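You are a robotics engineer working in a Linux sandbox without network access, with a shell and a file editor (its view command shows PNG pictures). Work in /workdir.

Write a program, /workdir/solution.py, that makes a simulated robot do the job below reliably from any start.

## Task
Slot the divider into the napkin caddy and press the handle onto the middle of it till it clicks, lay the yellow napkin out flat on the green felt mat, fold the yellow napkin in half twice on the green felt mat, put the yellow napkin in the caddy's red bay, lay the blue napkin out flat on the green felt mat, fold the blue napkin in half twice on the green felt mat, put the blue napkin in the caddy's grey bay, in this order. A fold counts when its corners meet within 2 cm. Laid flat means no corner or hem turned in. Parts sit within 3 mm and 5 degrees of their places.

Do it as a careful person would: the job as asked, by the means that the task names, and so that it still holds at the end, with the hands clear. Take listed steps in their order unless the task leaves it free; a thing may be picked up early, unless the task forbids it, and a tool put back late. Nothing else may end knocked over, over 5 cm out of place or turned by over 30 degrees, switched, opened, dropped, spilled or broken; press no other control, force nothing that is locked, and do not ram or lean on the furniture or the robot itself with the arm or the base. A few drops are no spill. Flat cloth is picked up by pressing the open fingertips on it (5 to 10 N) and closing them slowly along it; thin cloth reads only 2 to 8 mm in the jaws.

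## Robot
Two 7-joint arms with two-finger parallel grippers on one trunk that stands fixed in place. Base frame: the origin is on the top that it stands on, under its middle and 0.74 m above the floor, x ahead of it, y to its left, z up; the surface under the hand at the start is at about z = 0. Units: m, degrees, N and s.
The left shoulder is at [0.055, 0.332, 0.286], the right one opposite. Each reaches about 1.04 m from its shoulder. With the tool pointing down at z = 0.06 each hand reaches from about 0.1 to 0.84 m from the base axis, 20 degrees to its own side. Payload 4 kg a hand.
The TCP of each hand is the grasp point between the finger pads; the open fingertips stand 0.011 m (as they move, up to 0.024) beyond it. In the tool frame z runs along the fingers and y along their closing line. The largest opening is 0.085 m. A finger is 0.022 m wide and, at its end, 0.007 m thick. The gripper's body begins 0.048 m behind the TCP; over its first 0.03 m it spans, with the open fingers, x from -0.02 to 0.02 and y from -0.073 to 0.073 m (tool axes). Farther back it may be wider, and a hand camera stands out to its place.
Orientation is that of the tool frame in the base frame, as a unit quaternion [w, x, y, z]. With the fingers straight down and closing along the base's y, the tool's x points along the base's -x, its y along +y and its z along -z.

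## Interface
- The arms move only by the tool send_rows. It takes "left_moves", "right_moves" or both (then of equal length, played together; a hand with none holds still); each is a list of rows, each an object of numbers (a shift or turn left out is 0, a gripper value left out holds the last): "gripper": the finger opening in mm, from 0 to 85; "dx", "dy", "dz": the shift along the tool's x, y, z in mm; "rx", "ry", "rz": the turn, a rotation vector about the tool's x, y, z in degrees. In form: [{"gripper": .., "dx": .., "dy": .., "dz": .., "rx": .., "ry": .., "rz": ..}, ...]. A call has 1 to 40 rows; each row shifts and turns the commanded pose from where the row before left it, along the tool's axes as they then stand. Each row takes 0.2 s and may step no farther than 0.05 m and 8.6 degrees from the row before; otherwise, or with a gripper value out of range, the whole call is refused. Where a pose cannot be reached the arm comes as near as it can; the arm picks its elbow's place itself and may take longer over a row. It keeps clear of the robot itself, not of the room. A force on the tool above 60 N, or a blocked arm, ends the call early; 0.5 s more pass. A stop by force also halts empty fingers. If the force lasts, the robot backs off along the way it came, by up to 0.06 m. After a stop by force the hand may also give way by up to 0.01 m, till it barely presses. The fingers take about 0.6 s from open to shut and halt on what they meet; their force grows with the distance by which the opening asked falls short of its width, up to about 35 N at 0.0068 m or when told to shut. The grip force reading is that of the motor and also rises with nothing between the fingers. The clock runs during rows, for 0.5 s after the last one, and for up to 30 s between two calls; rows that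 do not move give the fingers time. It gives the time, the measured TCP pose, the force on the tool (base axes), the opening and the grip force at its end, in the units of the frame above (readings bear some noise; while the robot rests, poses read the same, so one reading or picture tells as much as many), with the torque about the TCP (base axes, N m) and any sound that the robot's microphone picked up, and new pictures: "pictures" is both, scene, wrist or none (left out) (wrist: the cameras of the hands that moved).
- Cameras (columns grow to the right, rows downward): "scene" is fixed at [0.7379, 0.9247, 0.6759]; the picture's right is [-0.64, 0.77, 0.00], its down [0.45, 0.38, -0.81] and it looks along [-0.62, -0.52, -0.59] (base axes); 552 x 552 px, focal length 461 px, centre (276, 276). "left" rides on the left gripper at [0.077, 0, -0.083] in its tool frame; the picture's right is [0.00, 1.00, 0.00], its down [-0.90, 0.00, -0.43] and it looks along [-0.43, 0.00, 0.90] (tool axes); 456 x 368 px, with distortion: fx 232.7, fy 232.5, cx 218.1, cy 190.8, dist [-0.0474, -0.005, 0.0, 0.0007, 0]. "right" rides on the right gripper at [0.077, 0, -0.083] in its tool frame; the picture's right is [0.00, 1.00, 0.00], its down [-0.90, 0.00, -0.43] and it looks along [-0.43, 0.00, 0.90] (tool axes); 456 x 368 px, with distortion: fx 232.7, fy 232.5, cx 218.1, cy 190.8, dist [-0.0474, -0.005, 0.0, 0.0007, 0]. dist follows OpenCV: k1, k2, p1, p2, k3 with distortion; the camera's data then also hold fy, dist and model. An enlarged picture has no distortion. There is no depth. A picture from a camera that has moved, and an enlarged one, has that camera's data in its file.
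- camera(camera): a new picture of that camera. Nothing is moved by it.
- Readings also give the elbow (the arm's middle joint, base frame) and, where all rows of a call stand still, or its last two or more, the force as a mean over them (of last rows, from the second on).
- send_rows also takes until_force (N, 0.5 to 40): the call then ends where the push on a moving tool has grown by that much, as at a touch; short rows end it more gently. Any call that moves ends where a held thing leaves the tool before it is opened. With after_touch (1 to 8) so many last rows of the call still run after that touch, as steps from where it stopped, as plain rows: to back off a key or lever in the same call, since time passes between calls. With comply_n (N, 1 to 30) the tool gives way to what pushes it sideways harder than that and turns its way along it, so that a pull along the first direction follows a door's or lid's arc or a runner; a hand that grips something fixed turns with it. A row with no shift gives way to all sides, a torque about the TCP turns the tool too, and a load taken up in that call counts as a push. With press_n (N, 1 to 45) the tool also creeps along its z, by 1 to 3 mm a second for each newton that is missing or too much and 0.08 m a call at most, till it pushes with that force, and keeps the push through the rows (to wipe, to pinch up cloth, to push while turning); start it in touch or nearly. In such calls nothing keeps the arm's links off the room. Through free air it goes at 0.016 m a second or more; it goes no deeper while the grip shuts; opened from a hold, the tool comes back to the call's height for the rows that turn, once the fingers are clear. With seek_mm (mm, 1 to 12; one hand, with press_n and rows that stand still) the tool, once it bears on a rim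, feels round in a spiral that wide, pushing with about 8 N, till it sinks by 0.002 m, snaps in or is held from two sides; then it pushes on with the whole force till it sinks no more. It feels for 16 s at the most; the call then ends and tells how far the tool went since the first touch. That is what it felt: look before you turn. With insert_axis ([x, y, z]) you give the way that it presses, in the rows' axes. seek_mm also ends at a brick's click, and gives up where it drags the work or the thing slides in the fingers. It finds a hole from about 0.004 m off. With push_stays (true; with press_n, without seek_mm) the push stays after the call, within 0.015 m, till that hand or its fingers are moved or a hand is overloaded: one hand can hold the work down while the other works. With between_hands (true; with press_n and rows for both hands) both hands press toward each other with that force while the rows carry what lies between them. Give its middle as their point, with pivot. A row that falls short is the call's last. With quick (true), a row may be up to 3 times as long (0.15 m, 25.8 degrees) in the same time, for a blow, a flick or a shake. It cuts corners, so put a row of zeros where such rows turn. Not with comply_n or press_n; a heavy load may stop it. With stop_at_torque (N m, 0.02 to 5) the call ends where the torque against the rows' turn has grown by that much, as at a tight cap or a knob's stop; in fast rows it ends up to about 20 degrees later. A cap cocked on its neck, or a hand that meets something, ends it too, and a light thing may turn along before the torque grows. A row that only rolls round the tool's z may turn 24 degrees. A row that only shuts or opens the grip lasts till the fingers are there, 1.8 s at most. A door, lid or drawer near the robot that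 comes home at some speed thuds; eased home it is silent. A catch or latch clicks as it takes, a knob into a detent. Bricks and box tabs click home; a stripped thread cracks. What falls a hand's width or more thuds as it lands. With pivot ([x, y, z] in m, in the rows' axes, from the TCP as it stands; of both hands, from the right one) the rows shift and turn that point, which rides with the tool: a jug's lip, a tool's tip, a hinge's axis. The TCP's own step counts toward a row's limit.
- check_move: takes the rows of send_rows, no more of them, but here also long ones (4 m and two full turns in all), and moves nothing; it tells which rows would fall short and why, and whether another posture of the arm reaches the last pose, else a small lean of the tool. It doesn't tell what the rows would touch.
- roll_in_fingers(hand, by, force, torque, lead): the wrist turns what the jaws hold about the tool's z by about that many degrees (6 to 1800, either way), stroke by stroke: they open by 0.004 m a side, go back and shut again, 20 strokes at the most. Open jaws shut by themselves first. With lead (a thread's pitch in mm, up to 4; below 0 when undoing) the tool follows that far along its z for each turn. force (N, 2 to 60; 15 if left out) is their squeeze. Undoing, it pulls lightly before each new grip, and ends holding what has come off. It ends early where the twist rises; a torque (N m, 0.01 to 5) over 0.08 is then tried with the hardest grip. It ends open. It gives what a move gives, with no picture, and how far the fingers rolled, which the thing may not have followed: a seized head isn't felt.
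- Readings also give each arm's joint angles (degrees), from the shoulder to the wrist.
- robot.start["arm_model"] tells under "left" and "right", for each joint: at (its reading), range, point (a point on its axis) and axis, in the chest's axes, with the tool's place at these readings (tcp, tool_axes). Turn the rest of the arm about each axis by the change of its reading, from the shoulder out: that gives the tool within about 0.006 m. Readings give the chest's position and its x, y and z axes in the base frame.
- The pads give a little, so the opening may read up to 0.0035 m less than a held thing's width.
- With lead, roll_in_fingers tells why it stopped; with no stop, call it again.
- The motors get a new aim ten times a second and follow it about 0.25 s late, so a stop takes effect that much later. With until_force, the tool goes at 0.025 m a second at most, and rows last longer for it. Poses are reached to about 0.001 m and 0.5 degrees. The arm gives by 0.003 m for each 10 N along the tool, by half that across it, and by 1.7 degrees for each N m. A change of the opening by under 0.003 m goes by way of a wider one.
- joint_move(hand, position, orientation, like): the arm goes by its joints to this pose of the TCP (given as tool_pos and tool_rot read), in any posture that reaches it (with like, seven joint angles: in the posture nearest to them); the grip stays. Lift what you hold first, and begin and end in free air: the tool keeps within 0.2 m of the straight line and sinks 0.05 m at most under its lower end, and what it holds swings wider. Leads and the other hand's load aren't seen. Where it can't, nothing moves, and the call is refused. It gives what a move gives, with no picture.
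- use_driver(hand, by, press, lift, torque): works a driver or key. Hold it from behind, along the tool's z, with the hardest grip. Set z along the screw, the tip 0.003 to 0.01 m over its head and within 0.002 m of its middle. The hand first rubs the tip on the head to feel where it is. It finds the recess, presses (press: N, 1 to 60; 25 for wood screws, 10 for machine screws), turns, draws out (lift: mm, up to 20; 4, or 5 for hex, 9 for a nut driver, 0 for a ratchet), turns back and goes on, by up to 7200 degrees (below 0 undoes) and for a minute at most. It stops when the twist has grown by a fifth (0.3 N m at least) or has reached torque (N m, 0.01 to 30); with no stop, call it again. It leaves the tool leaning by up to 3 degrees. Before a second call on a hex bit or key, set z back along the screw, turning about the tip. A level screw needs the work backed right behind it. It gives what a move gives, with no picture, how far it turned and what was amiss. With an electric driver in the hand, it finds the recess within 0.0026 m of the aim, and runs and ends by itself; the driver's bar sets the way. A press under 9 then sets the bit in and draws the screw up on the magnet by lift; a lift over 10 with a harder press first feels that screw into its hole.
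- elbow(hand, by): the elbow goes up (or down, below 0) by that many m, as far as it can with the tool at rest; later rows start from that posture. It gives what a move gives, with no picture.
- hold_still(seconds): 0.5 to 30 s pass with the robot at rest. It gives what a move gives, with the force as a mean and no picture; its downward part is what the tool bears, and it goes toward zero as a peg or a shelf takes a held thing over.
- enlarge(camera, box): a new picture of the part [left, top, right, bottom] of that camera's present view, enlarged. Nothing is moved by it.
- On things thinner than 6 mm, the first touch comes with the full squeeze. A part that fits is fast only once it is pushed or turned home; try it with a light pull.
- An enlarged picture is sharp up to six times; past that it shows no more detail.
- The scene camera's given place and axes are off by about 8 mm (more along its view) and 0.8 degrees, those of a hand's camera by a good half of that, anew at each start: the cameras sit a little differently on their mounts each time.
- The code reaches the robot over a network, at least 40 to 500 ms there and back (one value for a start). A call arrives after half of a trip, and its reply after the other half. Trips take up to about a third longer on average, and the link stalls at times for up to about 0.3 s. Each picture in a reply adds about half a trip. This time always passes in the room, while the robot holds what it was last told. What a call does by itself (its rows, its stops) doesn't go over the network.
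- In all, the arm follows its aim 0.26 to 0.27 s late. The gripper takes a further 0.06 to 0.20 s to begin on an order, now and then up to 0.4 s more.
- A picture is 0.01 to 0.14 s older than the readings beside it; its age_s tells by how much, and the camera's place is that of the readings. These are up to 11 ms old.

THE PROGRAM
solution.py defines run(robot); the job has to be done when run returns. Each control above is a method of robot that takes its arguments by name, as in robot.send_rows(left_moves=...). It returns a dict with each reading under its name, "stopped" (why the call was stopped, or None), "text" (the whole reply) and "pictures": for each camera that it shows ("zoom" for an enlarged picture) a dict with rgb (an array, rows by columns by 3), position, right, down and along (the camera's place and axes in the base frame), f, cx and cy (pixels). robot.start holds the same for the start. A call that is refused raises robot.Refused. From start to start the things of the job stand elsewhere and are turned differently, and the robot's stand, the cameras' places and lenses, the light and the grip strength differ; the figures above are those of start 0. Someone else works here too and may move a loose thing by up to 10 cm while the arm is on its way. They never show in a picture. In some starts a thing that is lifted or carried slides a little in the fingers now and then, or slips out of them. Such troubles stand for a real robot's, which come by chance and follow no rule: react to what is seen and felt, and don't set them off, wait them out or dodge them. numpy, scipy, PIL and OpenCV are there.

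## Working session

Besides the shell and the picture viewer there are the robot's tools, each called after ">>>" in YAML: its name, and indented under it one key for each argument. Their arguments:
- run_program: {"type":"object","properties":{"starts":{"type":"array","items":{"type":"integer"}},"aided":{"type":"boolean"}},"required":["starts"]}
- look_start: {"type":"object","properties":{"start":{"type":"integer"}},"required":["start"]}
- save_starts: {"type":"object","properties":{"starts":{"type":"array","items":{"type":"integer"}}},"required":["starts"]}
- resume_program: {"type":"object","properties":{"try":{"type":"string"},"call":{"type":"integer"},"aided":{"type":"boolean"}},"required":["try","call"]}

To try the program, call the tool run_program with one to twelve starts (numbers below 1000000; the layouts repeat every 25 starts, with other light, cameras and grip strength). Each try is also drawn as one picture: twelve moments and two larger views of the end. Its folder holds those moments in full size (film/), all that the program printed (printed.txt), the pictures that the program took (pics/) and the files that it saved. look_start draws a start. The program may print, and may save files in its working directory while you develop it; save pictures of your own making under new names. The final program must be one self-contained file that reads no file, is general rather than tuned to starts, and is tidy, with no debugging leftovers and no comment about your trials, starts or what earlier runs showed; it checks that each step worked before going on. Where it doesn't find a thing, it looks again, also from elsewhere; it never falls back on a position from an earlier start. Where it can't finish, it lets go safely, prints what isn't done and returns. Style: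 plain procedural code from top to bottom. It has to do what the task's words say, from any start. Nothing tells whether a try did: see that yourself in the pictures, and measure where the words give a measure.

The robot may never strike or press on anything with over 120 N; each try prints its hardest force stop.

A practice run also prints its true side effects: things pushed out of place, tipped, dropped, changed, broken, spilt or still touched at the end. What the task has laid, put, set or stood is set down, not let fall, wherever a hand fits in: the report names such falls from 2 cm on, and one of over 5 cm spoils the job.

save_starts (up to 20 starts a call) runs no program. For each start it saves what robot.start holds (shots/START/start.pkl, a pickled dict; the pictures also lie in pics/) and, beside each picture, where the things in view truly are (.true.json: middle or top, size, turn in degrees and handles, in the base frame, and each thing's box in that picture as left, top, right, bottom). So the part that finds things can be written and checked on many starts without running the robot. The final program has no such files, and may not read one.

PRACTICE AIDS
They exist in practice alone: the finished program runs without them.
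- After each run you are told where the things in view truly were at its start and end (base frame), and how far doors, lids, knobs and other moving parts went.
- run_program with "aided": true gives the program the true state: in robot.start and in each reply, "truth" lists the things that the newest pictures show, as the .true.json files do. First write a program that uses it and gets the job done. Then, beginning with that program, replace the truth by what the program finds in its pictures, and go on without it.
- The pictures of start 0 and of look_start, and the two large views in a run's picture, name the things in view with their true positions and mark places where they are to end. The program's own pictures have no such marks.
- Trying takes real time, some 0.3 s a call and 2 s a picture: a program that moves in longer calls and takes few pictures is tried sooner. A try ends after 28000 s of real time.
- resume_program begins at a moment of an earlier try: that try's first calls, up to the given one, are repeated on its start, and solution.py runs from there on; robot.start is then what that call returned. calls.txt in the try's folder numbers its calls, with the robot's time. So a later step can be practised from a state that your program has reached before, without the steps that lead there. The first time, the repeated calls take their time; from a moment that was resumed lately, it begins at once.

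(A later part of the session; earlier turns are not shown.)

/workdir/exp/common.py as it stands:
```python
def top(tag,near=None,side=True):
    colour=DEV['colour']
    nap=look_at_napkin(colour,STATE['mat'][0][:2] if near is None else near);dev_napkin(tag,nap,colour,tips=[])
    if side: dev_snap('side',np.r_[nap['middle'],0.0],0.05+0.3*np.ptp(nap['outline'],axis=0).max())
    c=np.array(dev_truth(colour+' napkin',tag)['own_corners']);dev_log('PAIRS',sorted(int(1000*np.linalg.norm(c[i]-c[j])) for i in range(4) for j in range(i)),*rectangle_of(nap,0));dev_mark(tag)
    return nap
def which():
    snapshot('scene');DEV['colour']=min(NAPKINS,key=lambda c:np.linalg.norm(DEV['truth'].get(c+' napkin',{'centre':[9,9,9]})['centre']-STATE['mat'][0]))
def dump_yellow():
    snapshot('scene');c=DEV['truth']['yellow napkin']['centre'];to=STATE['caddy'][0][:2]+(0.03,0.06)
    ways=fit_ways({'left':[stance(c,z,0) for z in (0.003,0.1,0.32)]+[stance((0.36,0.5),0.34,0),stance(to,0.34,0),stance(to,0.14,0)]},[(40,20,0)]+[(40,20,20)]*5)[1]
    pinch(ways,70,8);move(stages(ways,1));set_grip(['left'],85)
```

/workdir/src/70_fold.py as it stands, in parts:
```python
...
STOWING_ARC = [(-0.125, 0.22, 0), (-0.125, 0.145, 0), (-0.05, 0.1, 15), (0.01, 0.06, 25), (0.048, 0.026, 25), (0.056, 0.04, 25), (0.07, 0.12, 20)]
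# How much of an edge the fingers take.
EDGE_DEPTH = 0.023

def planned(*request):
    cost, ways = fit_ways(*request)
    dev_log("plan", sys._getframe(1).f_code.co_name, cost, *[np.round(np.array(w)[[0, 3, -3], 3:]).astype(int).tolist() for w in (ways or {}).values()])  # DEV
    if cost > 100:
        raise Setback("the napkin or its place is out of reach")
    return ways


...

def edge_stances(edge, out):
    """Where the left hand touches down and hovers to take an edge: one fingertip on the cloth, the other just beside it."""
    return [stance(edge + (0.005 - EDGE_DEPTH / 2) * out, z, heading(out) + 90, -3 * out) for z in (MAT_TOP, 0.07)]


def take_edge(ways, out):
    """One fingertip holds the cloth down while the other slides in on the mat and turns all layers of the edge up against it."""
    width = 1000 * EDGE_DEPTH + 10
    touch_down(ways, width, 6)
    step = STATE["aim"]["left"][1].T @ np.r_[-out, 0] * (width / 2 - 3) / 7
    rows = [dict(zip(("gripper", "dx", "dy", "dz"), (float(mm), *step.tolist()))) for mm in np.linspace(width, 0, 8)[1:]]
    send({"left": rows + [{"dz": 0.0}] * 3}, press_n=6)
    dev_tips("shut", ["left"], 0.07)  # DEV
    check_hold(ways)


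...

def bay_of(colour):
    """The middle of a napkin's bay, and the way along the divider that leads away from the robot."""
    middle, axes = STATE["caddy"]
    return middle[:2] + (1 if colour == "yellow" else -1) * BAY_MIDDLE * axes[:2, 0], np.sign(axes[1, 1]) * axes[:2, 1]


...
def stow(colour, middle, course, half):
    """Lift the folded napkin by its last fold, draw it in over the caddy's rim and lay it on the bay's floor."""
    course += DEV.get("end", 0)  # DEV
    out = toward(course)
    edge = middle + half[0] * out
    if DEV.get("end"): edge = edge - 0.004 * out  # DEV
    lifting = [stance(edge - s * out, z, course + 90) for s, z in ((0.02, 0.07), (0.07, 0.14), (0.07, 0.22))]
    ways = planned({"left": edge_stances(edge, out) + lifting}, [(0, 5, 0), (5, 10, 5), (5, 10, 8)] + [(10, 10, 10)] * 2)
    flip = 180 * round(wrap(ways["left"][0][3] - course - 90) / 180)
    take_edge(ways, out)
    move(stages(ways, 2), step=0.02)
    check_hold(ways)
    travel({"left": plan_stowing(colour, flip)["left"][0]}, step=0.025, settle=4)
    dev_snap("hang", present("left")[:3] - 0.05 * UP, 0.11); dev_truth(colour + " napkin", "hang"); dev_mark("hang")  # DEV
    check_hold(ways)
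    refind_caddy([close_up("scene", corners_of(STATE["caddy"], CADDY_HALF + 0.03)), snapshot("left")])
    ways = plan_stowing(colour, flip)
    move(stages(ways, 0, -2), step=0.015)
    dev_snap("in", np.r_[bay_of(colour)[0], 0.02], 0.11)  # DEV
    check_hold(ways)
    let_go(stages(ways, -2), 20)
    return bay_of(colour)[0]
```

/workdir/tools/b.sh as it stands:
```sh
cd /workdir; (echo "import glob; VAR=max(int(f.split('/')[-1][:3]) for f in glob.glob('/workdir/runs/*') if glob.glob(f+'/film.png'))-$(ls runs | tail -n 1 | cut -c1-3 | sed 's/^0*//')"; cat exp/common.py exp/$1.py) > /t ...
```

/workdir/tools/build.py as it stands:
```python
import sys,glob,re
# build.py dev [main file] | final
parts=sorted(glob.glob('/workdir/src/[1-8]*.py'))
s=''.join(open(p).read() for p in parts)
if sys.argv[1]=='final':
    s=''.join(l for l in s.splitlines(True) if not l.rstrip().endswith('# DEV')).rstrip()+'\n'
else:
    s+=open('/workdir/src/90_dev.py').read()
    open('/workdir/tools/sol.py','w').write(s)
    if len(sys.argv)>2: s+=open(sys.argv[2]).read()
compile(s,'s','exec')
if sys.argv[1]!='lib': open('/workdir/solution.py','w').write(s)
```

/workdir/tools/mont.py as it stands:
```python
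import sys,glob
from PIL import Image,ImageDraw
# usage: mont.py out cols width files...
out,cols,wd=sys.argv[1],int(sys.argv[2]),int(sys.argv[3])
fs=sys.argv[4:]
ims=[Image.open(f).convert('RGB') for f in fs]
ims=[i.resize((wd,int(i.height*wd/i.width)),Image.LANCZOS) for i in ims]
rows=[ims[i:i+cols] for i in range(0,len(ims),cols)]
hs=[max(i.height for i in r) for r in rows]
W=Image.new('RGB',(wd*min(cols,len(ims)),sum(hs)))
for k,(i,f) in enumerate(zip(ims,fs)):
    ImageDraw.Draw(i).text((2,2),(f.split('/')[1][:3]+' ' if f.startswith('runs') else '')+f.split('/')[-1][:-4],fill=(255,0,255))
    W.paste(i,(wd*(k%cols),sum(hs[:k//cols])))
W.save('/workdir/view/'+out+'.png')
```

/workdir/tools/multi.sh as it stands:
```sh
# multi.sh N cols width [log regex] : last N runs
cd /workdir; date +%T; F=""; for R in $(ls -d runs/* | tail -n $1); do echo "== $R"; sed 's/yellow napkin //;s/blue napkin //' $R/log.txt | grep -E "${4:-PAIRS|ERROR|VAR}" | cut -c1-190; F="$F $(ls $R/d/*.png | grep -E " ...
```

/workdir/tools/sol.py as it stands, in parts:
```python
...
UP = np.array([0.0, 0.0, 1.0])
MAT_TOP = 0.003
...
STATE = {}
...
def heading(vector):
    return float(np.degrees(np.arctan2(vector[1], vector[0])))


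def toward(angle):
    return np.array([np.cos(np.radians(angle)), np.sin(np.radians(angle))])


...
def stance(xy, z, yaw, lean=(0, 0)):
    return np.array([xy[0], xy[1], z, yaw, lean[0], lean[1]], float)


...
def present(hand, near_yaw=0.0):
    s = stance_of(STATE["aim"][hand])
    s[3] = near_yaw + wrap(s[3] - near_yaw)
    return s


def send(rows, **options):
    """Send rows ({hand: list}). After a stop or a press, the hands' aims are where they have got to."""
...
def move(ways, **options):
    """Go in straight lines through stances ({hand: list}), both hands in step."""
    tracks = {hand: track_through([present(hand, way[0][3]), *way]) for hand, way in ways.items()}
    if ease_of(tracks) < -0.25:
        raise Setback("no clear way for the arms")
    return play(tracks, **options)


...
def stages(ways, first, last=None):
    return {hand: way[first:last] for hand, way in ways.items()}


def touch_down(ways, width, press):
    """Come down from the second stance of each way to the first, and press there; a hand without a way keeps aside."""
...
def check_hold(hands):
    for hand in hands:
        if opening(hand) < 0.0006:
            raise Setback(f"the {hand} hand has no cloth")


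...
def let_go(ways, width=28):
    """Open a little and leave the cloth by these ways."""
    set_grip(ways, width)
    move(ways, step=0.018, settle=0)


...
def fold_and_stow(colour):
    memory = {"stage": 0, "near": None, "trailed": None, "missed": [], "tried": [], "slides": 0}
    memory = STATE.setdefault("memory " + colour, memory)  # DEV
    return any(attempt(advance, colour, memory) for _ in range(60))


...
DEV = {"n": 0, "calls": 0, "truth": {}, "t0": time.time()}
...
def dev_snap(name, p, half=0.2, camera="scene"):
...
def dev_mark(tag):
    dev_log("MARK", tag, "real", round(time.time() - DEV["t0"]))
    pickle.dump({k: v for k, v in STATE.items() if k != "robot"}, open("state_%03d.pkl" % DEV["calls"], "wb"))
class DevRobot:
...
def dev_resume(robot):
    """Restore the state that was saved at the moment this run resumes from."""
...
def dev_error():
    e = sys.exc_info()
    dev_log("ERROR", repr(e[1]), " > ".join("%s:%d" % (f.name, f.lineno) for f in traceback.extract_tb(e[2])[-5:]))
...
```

>>> resume_program:
  try: "050_start408"
  call: 142
  aided: true

```text
start 408: the program ran to its end; ended at 376 s after 22 calls; force stops 0; side effects: none; picture: runs/055_start408/film.png
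truly, at the start (base frame, m): napkin caddy middle [0.253, 0.674, 0.02], turned 91.0 degrees; caddy divider middle [0.168, 0.672, 0.044], turned 91.0 degrees; caddy handle middle [0.343, 0.676, 0.017], turned 101.0 degrees; yellow napkin middle [0.348, 0.108, 0.014], its own corners [[0.34, 0.005, 0.001], [0.413, 0.085, 0.001], [0.273, 0.205, 0.011], [0.293, 0.067, 0.001]], 35% lying open; green felt mat top [0.25, 0.375, 0.003], turned 90.0 degrees; caddy's red bay top [0.344, 0.676, 0.006], turned 91.0 degrees; blue napkin middle [0.126, 0.089, 0.016], its own corners [[0.138, 0.056, 0.001], [0.039, 0.107, 0.007], [0.041, 0.185, 0.016], [0.238, 0.124, 0.001]], 38% lying open; caddy's grey bay top [0.162, 0.672, 0.006], turned 91.0 degrees; teal sock middle [0.27, -0.11, 0.004], its own corners (two of the hem, then the upper outer ends) [[0.413, -0.142, 0.005], [0.276, -0.044, 0.005], [0.119, -0.122, 0.006], [0.147, -0.172, 0.007]], the middle of its top edge [0.299, -0.114, 0.001], 100% lying open; teal sock middle [0.27, -0.215, 0.004], its own corners (two of the hem, then the upper outer ends) [[0.413, -0.247, 0.005], [0.276, -0.149, 0.005], [0.119, -0.227, 0.006], [0.147, -0.277, 0.007]], the middle of its top edge [0.299, -0.219, 0.001], 100% lying open
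truly, at the end (base frame, m): napkin caddy middle [0.253, 0.674, 0.02], turned 91.0 degrees; caddy divider middle [0.253, 0.675, 0.041], turned 91.0 degrees; caddy handle middle [0.253, 0.675, 0.077], turned -89.0 degrees; yellow napkin middle [0.327, 0.297, 0.007], its own corners [[0.261, 0.229, 0.004], [0.264, 0.244, 0.008], [0.266, 0.234, 0.02], [0.262, 0.237, 0.009]], 26% lying open; green felt mat top [0.25, 0.375, 0.003], turned 90.0 degrees; caddy's red bay top [0.343, 0.676, 0.006], turned 91.0 degrees; blue napkin middle [0.126, 0.089, 0.016], its own corners [[0.138, 0.056, 0.001], [0.039, 0.107, 0.007], [0.041, 0.185, 0.016], [0.24, 0.128, 0.001]], 38% lying open; caddy's grey bay top [0.162, 0.672, 0.006], turned 91.0 degrees; teal sock middle [0.27, -0.11, 0.004], its own corners (two of the hem, then the upper outer ends) [[0.413, -0.142, 0.005], [0.276, -0.044, 0.005], [0.119, -0.122, 0.006], [0.147, -0.172, 0.007]], the middle of its top edge [0.299, -0.114, 0.001], 100% lying open; teal sock middle [0.27, -0.215, 0.004], its own corners (two of the hem, then the upper outer ends) [[0.413, -0.247, 0.005], [0.276, -0.149, 0.005], [0.119, -0.227, 0.006], [0.147, -0.277, 0.007]], the middle of its top edge [0.299, -0.219, 0.001], 100% lying open
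```

```bash
cd /workdir; tools/multi.sh 2 5 360 'PAIRS|ERR|W '
```

```text
21:01:46
== runs/054_start408
[151 353s] W 0.0035
[158 361s] PAIRS [9, 10, 10, 15, 17, 18] [0.3277 0.2996] -2.2312 [0.0678 0.0719]
[164 375s] PAIRS [8, 10, 10, 14, 16, 18] [0.3276 0.2997] -2.1928 [0.068  0.0717]
== runs/055_start408
[151 353s] W 0.0041
[158 361s] PAIRS [7, 9, 12, 15, 16, 17] [0.3282 0.2991] -1.4564 [0.0682 0.0711]
[164 375s] PAIRS [7, 9, 12, 15, 15, 17] [0.3284 0.2989] -1.392 [0.0681 0.0712]
```

View /workdir/view/a.png

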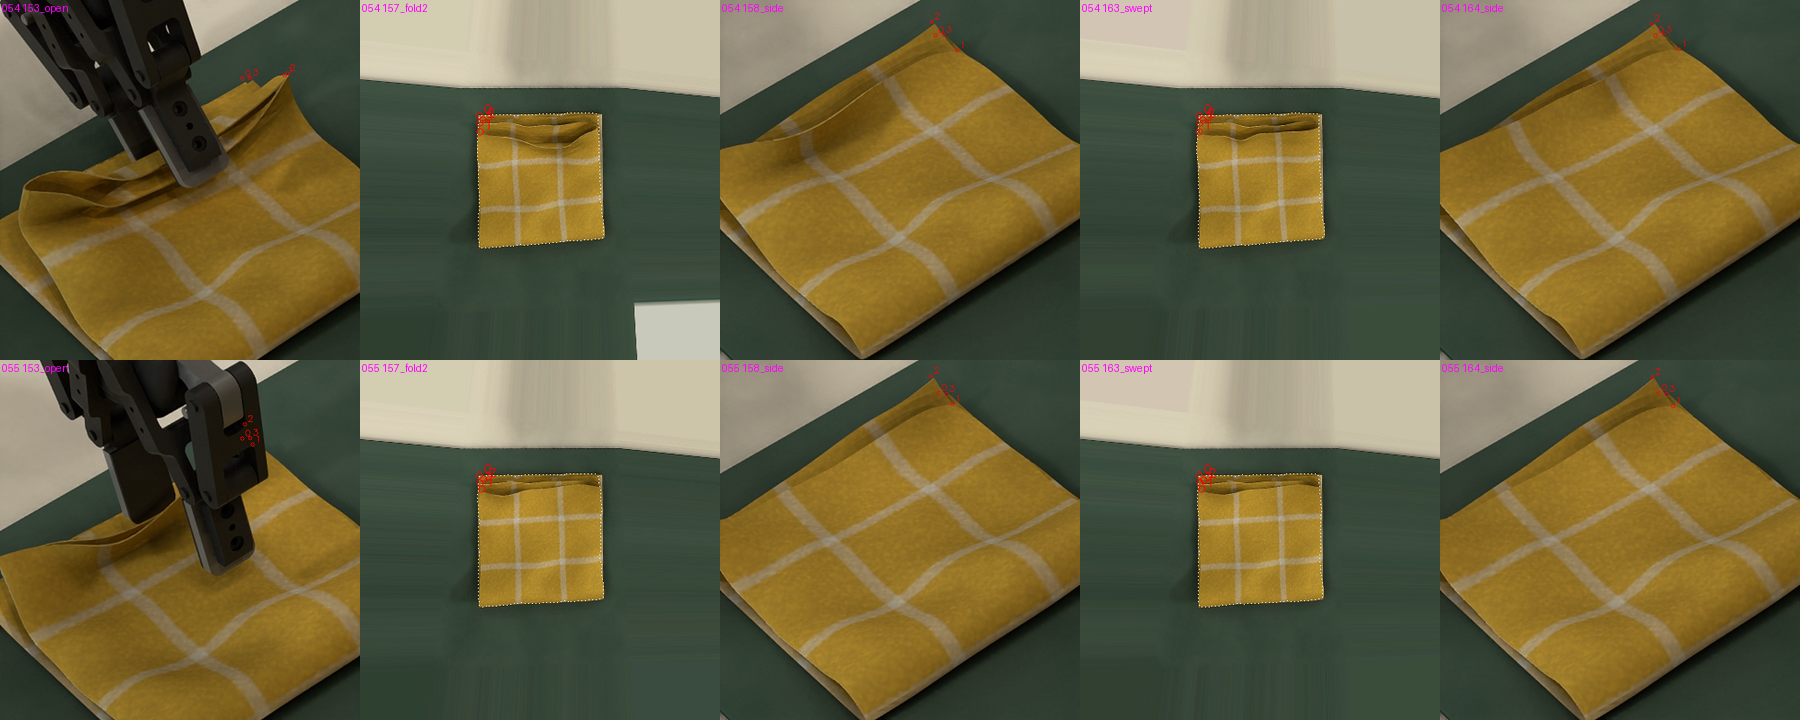

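```bash
cd /workdir; python3 - <<'EOF'
s=open('src/70_fold.py').read()
a=s.index('def edge_stances');b=s.index('def bay_of')
s=s[:a]+'''def edge_stances(edge, out, depth):
    """Where the left hand touches down and hovers to take an edge: one fingertip so deep on the cloth, the other just beside it."""
    return [stance(edge + (0.006 - depth) / 2 * out, z, heading(out) + 90, -3.5 * out) for z in (MAT_TOP, 0.07)]


def take_edge(ways, out, depth):
    """One fingertip holds the cloth down while the other slides in on the mat and gathers all layers of the edge against it."""
    width = 1000 * depth + 6
    touch_down(ways, width, 8)
    step = STATE["aim"]["left"][1].T @ np.r_[-out, 0] * (width / 2 - 3) / 8
    rows = [dict(zip(("gripper", "dx", "dy", "dz"), (float(mm), *step.tolist()))) for mm in np.linspace(width, 0, 9)[1:]]
    send({"left": rows + [{"dz": 0.0}] * 3}, press_n=8)
    dev_snap("shut", present("left")[:3] + 0.01 * UP, 0.08)  # DEV
    check_hold(ways)


def second_fold(middle, course, half):
    """Take the doubled napkin's end toward +y and turn it over onto the other end."""
    out, arm = toward(course), half[0] - END_DEPTH
    arc = [(0.75 * arm, 0.45 * arm, -15), (0.1 * arm, 0.9 * arm, -5), (-0.55 * arm, 0.75 * arm, 10), (0.005 - arm, 0.04, 10),
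           (-0.003 - arm, 0.022, 10), (-0.07 - arm, 0.02, 5), (-0.075 - arm, 0.07, 5)]
    wanted = edge_stances(middle + half[0] * out, out, END_DEPTH)
    wanted += [stance(middle + s * out, z, course + 90, pitch * out) for s, z, pitch in arc]
    ways = planned({"left": wanted}, [(0, 5, 0), (5, 10, 5)] + [(0, 6, 8)] * 7)
    take_edge(ways, out, END_DEPTH)
    move(stages(ways, 2, -2), step=0.015)
    check_hold(ways)
    let_go(stages(ways, -2), 50)
    return middle - half[0] / 2 * out


'''+s[b:]
s=s.replace('''# How much of an edge the fingers take.
EDGE_DEPTH = 0.023''','''# How much the fingers take of the doubled napkin's end, and of the quartered napkin's fold.
END_DEPTH, FOLD_DEPTH = 0.052, 0.036''')
s=s.replace('''    course += DEV.get("end", 0)  # DEV
''','').replace('''    if DEV.get("end"): edge = edge - 0.004 * out  # DEV
''','').replace("edge_stances(edge, out) + lifting","edge_stances(edge, out, FOLD_DEPTH) + lifting").replace("    take_edge(ways, out)\n","    take_edge(ways, out, FOLD_DEPTH)\n")
s=s.replace("((0.02, 0.07), (0.07, 0.14), (0.07, 0.22))","((0.045, 0.06), (0.09, 0.125), (0.09, 0.22))")
import re
s=re.sub(r"STOWING_ARC = .*","STOWING_ARC = [(-0.125, 0.22, 0), (-0.125, 0.13, 0), (-0.05, 0.092, 10), (0.005, 0.058, 15), (0.038, 0.022, 10), (0.044, 0.04, 10), (0.05, 0.12, 10)]",s)
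s=s.replace("let_go(stages(ways, -2), 20)","let_go(stages(ways, -2), 40)")
open('src/70_fold.py','w').write(s)
EOF
cat > exp/go.py <<'EOF'
def run(robot):
    robot=DevRobot(robot);dev_resume(robot)
    colour='blue' if 'memory blue' in STATE else 'yellow';DEV['until']=robot.start['t']+30
    try: fold_and_stow(colour);dev_mark('stowed')
    except Exception: dev_error()
EOF
tools/b.sh go
```

```text
21:02:12
```

>>> resume_program:
  try: "050_start408"
  call: 142
  aided: true

```text
start 408: the program ran to its end; ended at 391 s after 32 calls; force stops 0; side effects: none; picture: runs/056_start408/film.png
truly, at the start (base frame, m): napkin caddy middle [0.253, 0.674, 0.02], turned 91.0 degrees; caddy divider middle [0.168, 0.672, 0.044], turned 91.0 degrees; caddy handle middle [0.343, 0.676, 0.017], turned 101.0 degrees; yellow napkin middle [0.348, 0.108, 0.014], its own corners [[0.34, 0.005, 0.001], [0.413, 0.085, 0.001], [0.273, 0.205, 0.011], [0.293, 0.067, 0.001]], 35% lying open; green felt mat top [0.25, 0.375, 0.003], turned 90.0 degrees; caddy's red bay top [0.344, 0.676, 0.006], turned 91.0 degrees; blue napkin middle [0.126, 0.089, 0.016], its own corners [[0.138, 0.056, 0.001], [0.039, 0.107, 0.007], [0.041, 0.185, 0.016], [0.238, 0.124, 0.001]], 38% lying open; caddy's grey bay top [0.162, 0.672, 0.006], turned 91.0 degrees; teal sock middle [0.27, -0.11, 0.004], its own corners (two of the hem, then the upper outer ends) [[0.413, -0.142, 0.005], [0.276, -0.044, 0.005], [0.119, -0.122, 0.006], [0.147, -0.172, 0.007]], the middle of its top edge [0.299, -0.114, 0.001], 100% lying open; teal sock middle [0.27, -0.215, 0.004], its own corners (two of the hem, then the upper outer ends) [[0.413, -0.247, 0.005], [0.276, -0.149,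 0.005], [0.119, -0.227, 0.006], [0.147, -0.277, 0.007]], the middle of its top edge [0.299, -0.219, 0.001], 100% lying open
truly, at the end (base frame, m): napkin caddy middle [0.253, 0.674, 0.02], turned 91.0 degrees; caddy divider middle [0.253, 0.675, 0.041], turned 91.0 degrees; caddy handle middle [0.253, 0.675, 0.077], turned -89.0 degrees; yellow napkin middle [0.362, 0.628, 0.027], its own corners [[0.277, 0.586, 0.042], [0.287, 0.609, 0.014], [0.382, 0.551, 0.004], [0.421, 0.551, 0.02]], 31% lying open; green felt mat top [0.25, 0.375, 0.003], turned 90.0 degrees; caddy's red bay top [0.343, 0.676, 0.006], turned 91.0 degrees; blue napkin middle [0.126, 0.089, 0.016], its own corners [[0.138, 0.056, 0.001], [0.039, 0.107, 0.007], [0.041, 0.185, 0.016], [0.24, 0.128, 0.001]], 38% lying open; caddy's grey bay top [0.162, 0.672, 0.006], turned 91.0 degrees; teal sock middle [0.27, -0.11, 0.004], its own corners (two of the hem, then the upper outer ends) [[0.413, -0.142, 0.005], [0.276, -0.044, 0.005], [0.119, -0.122, 0.006], [0.147, -0.172, 0.007]], the middle of its top edge [0.299, -0.114, 0.001], 100% lying open; teal sock middle [0.27, -0.215, 0.004], its own corners (two of the hem, then the upper outer ends) [[0.413, -0.247, 0.005], [0.276, -0.149, 0.005], [0.119, -0.227, 0.006], [0.147, -0.277, 0.007]], the middle of its top edge [0.299, -0.219, 0.001], 100% lying open
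```

```bash
cd /workdir; tools/multi.sh 1 4 440 'NOTE|ERR|TRUTH|plan' 'shut|fold2|hang|_in|bay'
```

```text
21:05:47
== runs/056_start408
[145 338s] TRUTH  [[0.261, 0.229, 0.004], [0.268, 0.504, 0.006], [0.265, 0.509, 0.007], [0.261, 0.237, 0.008]] 0.51 0.017 [0.327, 0.368, 0.005]
[145 338s] NOTE F1@145 5 8
[145 338s] NOTE rect 1 277 132 g2
[145 338s] plan second_fold 0.5104 [[360, 0, -3], [360, 0, -5], [360, 0, 10]]
[156 360s] TRUTH  [[0.261, 0.229, 0.004], [0.268, 0.239, 0.009], [0.268, 0.233, 0.023], [0.261, 0.236, 0.007]] 0.26 0.028 [0.327, 0.294, 0.008]
[156 360s] NOTE F2@156 20
[156 360s] NOTE rect 2 141 136 g4
[156 360s] plan stow 1.3885 [[358, -2, -3], [358, 0, 0], [358, 0, 0]]
[162 374s] plan plan_stowing 0.0105 [[1, 0, 0], [1, 0, -15], [1, 0, -10]]
[164 378s] TRUTH hang [[0.298, 0.566, 0.076], [0.302, 0.543, 0.111], [0.41, 0.509, 0.024], [0.436, 0.57, 0.016]] 0.14 0.235 [0.367, 0.548, 0.129]
[166 378s] plan plan_stowing 0.0105 [[1, 0, 0], [1, 0, -15], [1, 0, -10]]
[174 391s] TRUTH  [[0.277, 0.586, 0.042], [0.287, 0.609, 0.014], [0.382, 0.551, 0.004], [0.421, 0.551, 0.02]] 0.31 0.059 [0.362, 0.628, 0.027]
[174 391s] NOTE BAY 0 149
```

View /workdir/view/a.png

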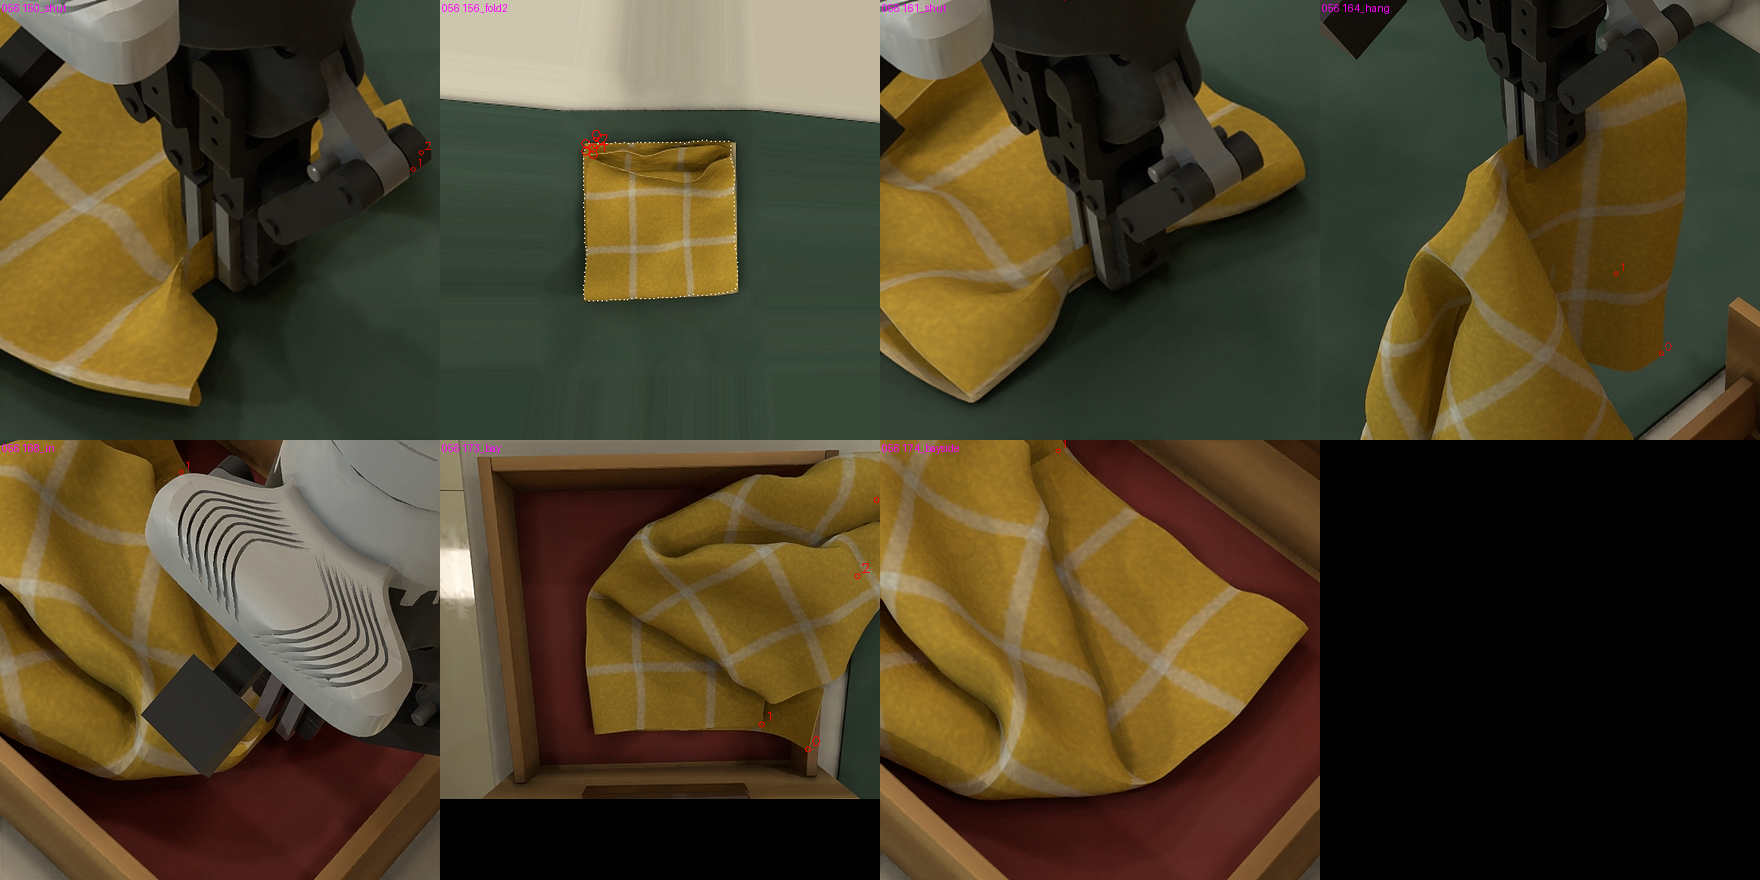

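```bash
cd /workdir; python3 - <<'EOF'
s=open('src/70_fold.py').read()
s=s.replace("-3.5 * out) for z","-DEV.get('lean', 3.5) * out) for z")
s=s.replace('''    out = toward(course)
    edge = middle + half[0] * out
''','''    course += DEV.get("end", 0)  # DEV
    out = toward(course)
    edge = middle + half[int(DEV.get("end", 0) % 180 > 0)] * out
''').replace("0.052, 0.036","0.052, 0.056")
s=s.replace("((0.045, 0.06), (0.09, 0.125), (0.09, 0.22))","((0.062, 0.05), (0.1, 0.11), (0.1, 0.2))")
import re
s=re.sub(r"STOWING_ARC = .*","STOWING_ARC = [(-0.125, 0.2, 0), (-0.125, 0.113, 0), (-0.05, 0.083, 5), (0, 0.052, 10), (0.024, 0.022, 5), (0.026, 0.04, 5), (0.03, 0.12, 5)]",s)
s=s.replace("let_go(stages(ways, -2), 40)","let_go(stages(ways, -2), 50)")
open('src/70_fold.py','w').write(s)
EOF
cat > exp/s1.py <<'EOF'
def run(robot):
    robot=DevRobot(robot);dev_resume(robot)
    DEV.update([dict(lean=5),dict(lean=5,end=180),dict(lean=5,end=-90)][VAR])
    colour='blue' if 'memory blue' in STATE else 'yellow';DEV['until']=robot.start['t']-90
    try: fold_and_stow(colour);dev_mark('stowed')
    except Exception: dev_error()
EOF
tools/b.sh s1; grep "take_edge" runs/056_start408/calls.log | cut -c1-150
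```

```text
21:06:16
146 342.1 take_edge>touch_down>travel [12]  L 324.7,485.5,93.7 w58.5 F-0.1,0.5,0.4 j24/-22 R 350.0,-99.8,244.0 w58.4 F-0.9,0.1,-0.6 j13/-14  
147 344.2 take_edge>touch_down>move [7]  L 325.3,484.4,29.7 w58.5 F-0.5,-0.5,-0.2 j34/-15  
148 345.4 second_fold>take_edge>touch_down [3] {'press_n': 8} L 325.4,484.1,24.0 w58.9 F-0.6,0.0,5.1 j34/-14  
149 348.2 advance>second_fold>take_edge [11] {'press_n': 8} L 326.5,460.1,28.2 w4.9 F0.9,4.4,7.7 j33/-13  
157 363.9 take_edge>touch_down>travel [11]  L 329.0,355.1,94.1 w42.4 F0.4,-0.3,0.2 j19/-11 R 350.0,-99.7,244.1 w42.2 F-0.5,-0.1,0.4 j13/-14  
158 365.9 take_edge>touch_down>move [7]  L 328.6,354.8,30.2 w42.4 F-0.1,-0.5,0.7 j31/-8  
159 367.1 stow>take_edge>touch_down [3] {'press_n': 8} L 328.5,355.4,26.6 w42.7 F-0.8,0.6,8.4 j32/-7  
160 369.9 advance>stow>take_edge [11] {'press_n': 8} L 328.2,338.3,28.8 w2.2 F-0.1,3.5,5.9 j31/-7  
```

>>> resume_program:
  try: "056_start408"
  call: 156
  aided: true

```text
start 408: the program ran to its end; ended at 395 s after 22 calls; force stops 0; side effects: none; picture: runs/057_start408/film.png
truly, at the start (base frame, m): napkin caddy middle [0.253, 0.674, 0.02], turned 91.0 degrees; caddy divider middle [0.168, 0.672, 0.044], turned 91.0 degrees; caddy handle middle [0.343, 0.676, 0.017], turned 101.0 degrees; yellow napkin middle [0.348, 0.108, 0.014], its own corners [[0.34, 0.005, 0.001], [0.413, 0.085, 0.001], [0.273, 0.205, 0.011], [0.293, 0.067, 0.001]], 35% lying open; green felt mat top [0.25, 0.375, 0.003], turned 90.0 degrees; caddy's red bay top [0.344, 0.676, 0.006], turned 91.0 degrees; blue napkin middle [0.126, 0.089, 0.016], its own corners [[0.138, 0.056, 0.001], [0.039, 0.107, 0.007], [0.041, 0.185, 0.016], [0.238, 0.124, 0.001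]], 38% lying open; caddy's grey bay top [0.162, 0.672, 0.006], turned 91.0 degrees; teal sock middle [0.27, -0.11, 0.004], its own corners (two of the hem, then the upper outer ends) [[0.413, -0.142, 0.005], [0.276, -0.044, 0.005], [0.119, -0.122, 0.006], [0.147, -0.172, 0.007]], the middle of its top edge [0.299, -0.114, 0.001], 100% lying open; teal sock middle [0.27, -0.215, 0.004], its own corners (two of the hem, then the upper outer ends) [[0.413, -0.247, 0.005], [0.276, -0.149, 0.005], [0.119, -0.227, 0.006], [0.147, -0.277, 0.007]], the middle of its top edge [0.299, -0.219, 0.001], 100% lying open
truly, at the end (base frame, m): napkin caddy middle [0.253, 0.674, 0.02], turned 91.0 degrees; caddy divider middle [0.253, 0.675, 0.041], turned 91.0 degrees; caddy handle middle [0.253, 0.675, 0.077], turned -89.0 degrees; yellow napkin middle [0.344, 0.656, 0.012], its own corners [[0.274, 0.589, 0.018], [0.286, 0.611, 0.017], [0.291, 0.6, 0.034], [0.274, 0.592, 0.021]], 26% lying open; green felt mat top [0.25, 0.375, 0.003], turned 90.0 degrees; caddy's red bay top [0.343, 0.676, 0.006], turned 91.0 degrees; blue napkin middle [0.126, 0.089, 0.016], its own corners [[0.138, 0.056, 0.001], [0.039, 0.107, 0.007], [0.041, 0.185, 0.016], [0.24, 0.128, 0.001]], 38% lying open; caddy's grey bay top [0.162, 0.672, 0.006], turned 91.0 degrees; teal sock middle [0.27, -0.11, 0.004], its own corners (two of the hem, then the upper outer ends) [[0.413, -0.142, 0.005], [0.276, -0.044, 0.005], [0.119, -0.122, 0.006], [0.147, -0.172, 0.007]], the middle of its top edge [0.299, -0.114, 0.001], 100% lying open; teal sock middle [0.27, -0.215, 0.004], its own corners (two of the hem, then the upper outer ends) [[0.413, -0.247, 0.005], [0.276, -0.149, 0.005], [0.119, -0.227, 0.006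], [0.147, -0.277, 0.007]], the middle of its top edge [0.299, -0.219, 0.001], 100% lying open
```

>>> resume_program:
  try: "056_start408"
  call: 156
  aided: true

```text
start 408: the program ran to its end; ended at 397 s after 21 calls; force stops 0; side effects: none; picture: runs/058_start408/film.png
truly, at the start (base frame, m): napkin caddy middle [0.253, 0.674, 0.02], turned 91.0 degrees; caddy divider middle [0.168, 0.672, 0.044], turned 91.0 degrees; caddy handle middle [0.343, 0.676, 0.017], turned 101.0 degrees; yellow napkin middle [0.348, 0.108, 0.014], its own corners [[0.34, 0.005, 0.001], [0.413, 0.085, 0.001], [0.273, 0.205, 0.011], [0.293, 0.067, 0.001]], 35% lying open; green felt mat top [0.25, 0.375, 0.003], turned 90.0 degrees; caddy's red bay top [0.344, 0.676, 0.006], turned 91.0 degrees; blue napkin middle [0.126, 0.089, 0.016], its own corners [[0.138, 0.056, 0.001], [0.039, 0.107, 0.007], [0.041, 0.185, 0.016], [0.238, 0.124, 0.001]], 38% lying open; caddy's grey bay top [0.162, 0.672, 0.006], turned 91.0 degrees; teal sock middle [0.27, -0.11, 0.004], its own corners (two of the hem, then the upper outer ends) [[0.413, -0.142, 0.005], [0.276, -0.044, 0.005], [0.119, -0.122, 0.006], [0.147, -0.172, 0.007]], the middle of its top edge [0.299, -0.114, 0.001], 100% lying open; teal sock middle [0.27, -0.215, 0.004], its own corners (two of the hem, then the upper outer ends) [[0.413, -0.247, 0.005], [0.276, -0.149, 0.005], [0.119, -0.227, 0.006], [0.147, -0.277, 0.007]], the middle of its top edge [0.299, -0.219, 0.001], 100% lying open
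truly, at the end (base frame, m): napkin caddy middle [0.253, 0.674, 0.02], turned 91.0 degrees; caddy divider middle [0.253, 0.675, 0.041], turned 91.0 degrees; caddy handle middle [0.253, 0.675, 0.077], turned -89.0 degrees; yellow napkin middle [0.349, 0.601, 0.023], its own corners [[0.416, 0.482, 0.004], [0.399, 0.728, 0.009], [0.39, 0.727, 0.011], [0.402, 0.49, 0.004]], 36% lying open; green felt mat top [0.25, 0.375, 0.003], turned 90.0 degrees; caddy's red bay top [0.343, 0.676, 0.006], turned 91.0 degrees; blue napkin middle [0.126, 0.089, 0.016], its own corners [[0.138, 0.056, 0.001], [0.039, 0.107, 0.007], [0.041, 0.185, 0.016], [0.24, 0.128, 0.001]], 38% lying open; caddy's grey bay top [0.162, 0.672, 0.006], turned 91.0 degrees; teal sock middle [0.27, -0.11, 0.004], its own corners (two of the hem, then the upper outer ends) [[0.413, -0.142, 0.005], [0.276, -0.044, 0.005], [0.119, -0.122, 0.006], [0.147, -0.172, 0.007]], the middle of its top edge [0.299, -0.114, 0.001], 100% lying open; teal sock middle [0.27, -0.215, 0.004], its own corners (two of the hem, then the upper outer ends) [[0.413, -0.247, 0.005], [0.276, -0.149, 0.005], [0.119, -0.227, 0.006], [0.147, -0.277, 0.007]], the middle of its top edge [0.299, -0.219, 0.001], 100% lying open
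```

>>> resume_program:
  try: "056_start408"
  call: 156
  aided: true

```text
start 408: the program ran to its end; ended at 395 s after 21 calls; force stops 0; side effects: none; picture: runs/059_start408/film.png
truly, at the start (base frame, m): napkin caddy middle [0.253, 0.674, 0.02], turned 91.0 degrees; caddy divider middle [0.168, 0.672, 0.044], turned 91.0 degrees; caddy handle middle [0.343, 0.676, 0.017], turned 101.0 degrees; yellow napkin middle [0.348, 0.108, 0.014], its own corners [[0.34, 0.005, 0.001], [0.413, 0.085, 0.001], [0.273, 0.205, 0.011], [0.293, 0.067, 0.001]], 35% lying open; green felt mat top [0.25, 0.375, 0.003], turned 90.0 degrees; caddy's red bay top [0.344, 0.676, 0.006], turned 91.0 degrees; blue napkin middle [0.126, 0.089, 0.016], its own corners [[0.138, 0.056, 0.001], [0.039, 0.107, 0.007], [0.041, 0.185, 0.016], [0.238, 0.124, 0.001]], 38% lying open; caddy's grey bay top [0.162, 0.672, 0.006], turned 91.0 degrees; teal sock middle [0.27, -0.11, 0.004], its own corners (two of the hem, then the upper outer ends) [[0.413, -0.142, 0.005], [0.276, -0.044, 0.005], [0.119, -0.122, 0.006], [0.147, -0.172, 0.007]], the middle of its top edge [0.299, -0.114, 0.001], 100% lying open; teal sock middle [0.27, -0.215, 0.004], its own corners (two of the hem, then the upper outer ends) [[0.413, -0.247, 0.005], [0.276, -0.149, 0.005], [0.119, -0.227, 0.006], [0.147, -0.277, 0.007]], the middle of its top edge [0.299, -0.219, 0.001], 100% lying open
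truly, at the end (base frame, m): napkin caddy middle [0.253, 0.674, 0.02], turned 91.0 degrees; caddy divider middle [0.253, 0.675, 0.041], turned 91.0 degrees; caddy handle middle [0.253, 0.675, 0.077], turned -89.0 degrees; yellow napkin middle [0.336, 0.668, 0.012], its own corners [[0.383, 0.59, 0.015], [0.392, 0.614, 0.011], [0.395, 0.6, 0.021], [0.385, 0.595, 0.013]], 24% lying open; green felt mat top [0.25, 0.375, 0.003], turned 90.0 degrees; caddy's red bay top [0.343, 0.676, 0.006], turned 91.0 degrees; blue napkin middle [0.126, 0.089, 0.016], its own corners [[0.138, 0.056, 0.001], [0.039, 0.107, 0.007], [0.041, 0.185, 0.016], [0.24, 0.128, 0.001]], 38% lying open; caddy's grey bay top [0.162, 0.672, 0.006], turned 91.0 degrees; teal sock middle [0.27, -0.11, 0.004], its own corners (two of the hem, then the upper outer ends) [[0.413, -0.142, 0.005], [0.276, -0.044, 0.005], [0.119, -0.122, 0.006], [0.147, -0.172, 0.007]], the middle of its top edge [0.299, -0.114, 0.001], 100% lying open; teal sock middle [0.27, -0.215, 0.004], its own corners (two of the hem, then the upper outer ends) [[0.413, -0.247, 0.005], [0.276, -0.149, 0.005], [0.119, -0.227, 0.006], [0.147, -0.277, 0.007]], the middle of its top edge [0.299, -0.219, 0.001], 100% lying open
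```

```bash
cd /workdir; tools/multi.sh 3 4 400 'BAY|ERR|TRUTH|plan stow' 'shut|hang|bay'
```

```text
21:15:09
== runs/057_start408
[159 363s] TRUTH  [[0.261, 0.229, 0.004], [0.268, 0.239, 0.009], [0.268, 0.233, 0.023], [0.261, 0.236, 0.007]] 0.26 0.028 [0.327, 0.294, 0.008]
[159 363s] plan stow 1.2258 [[358, -2, -5], [358, 0, 0], [358, 0, 0]]
[168 382s] TRUTH hang [[0.293, 0.574, 0.075], [0.29, 0.536, 0.115], [0.289, 0.528, 0.098], [0.279, 0.562, 0.087]] 0.09 0.229 [0.345, 0.549, 0.154]
[178 395s] TRUTH  [[0.274, 0.589, 0.018], [0.286, 0.611, 0.017], [0.291, 0.6, 0.034], [0.274, 0.592, 0.021]] 0.26 0.034 [0.344, 0.656, 0.012]
[178 395s] NOTE BAY 0 25
== runs/058_start408
[159 363s] TRUTH  [[0.261, 0.229, 0.004], [0.268, 0.239, 0.009], [0.268, 0.233, 0.023], [0.261, 0.236, 0.007]] 0.26 0.028 [0.327, 0.294, 0.008]
[159 363s] plan stow 1.0136 [[-2, -2, 5], [358, 0, 0], [358, 0, 0]]
[167 384s] TRUTH hang [[0.409, 0.448, 0.004], [0.407, 0.561, 0.224], [0.393, 0.566, 0.225], [0.403, 0.458, 0.004]] 0.15 0.232 [0.351, 0.523, 0.103]
[177 396s] TRUTH  [[0.416, 0.482, 0.004], [0.399, 0.728, 0.009], [0.39, 0.727, 0.011], [0.402, 0.49, 0.004]] 0.36 0.052 [0.349, 0.601, 0.023]
[177 396s] NOTE BAY 180 246
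== runs/059_start408
[159 363s] TRUTH  [[0.261, 0.229, 0.004], [0.268, 0.239, 0.009], [0.268, 0.233, 0.023], [0.261, 0.236, 0.007]] 0.26 0.028 [0.327, 0.294, 0.008]
[159 363s] plan stow 2.13 [[88, -5, 0], [88, 0, 0], [88, 0, 0]]
[167 382s] TRUTH hang [[0.376, 0.559, 0.076], [0.388, 0.534, 0.109], [0.383, 0.533, 0.086], [0.378, 0.556, 0.083]] 0.07 0.227 [0.338, 0.549, 0.16]
[177 395s] TRUTH  [[0.383, 0.59, 0.015], [0.392, 0.614, 0.011], [0.395, 0.6, 0.021], [0.385, 0.595, 0.013]] 0.24 0.035 [0.336, 0.668, 0.012]
[177 395s] NOTE BAY -90 25
```

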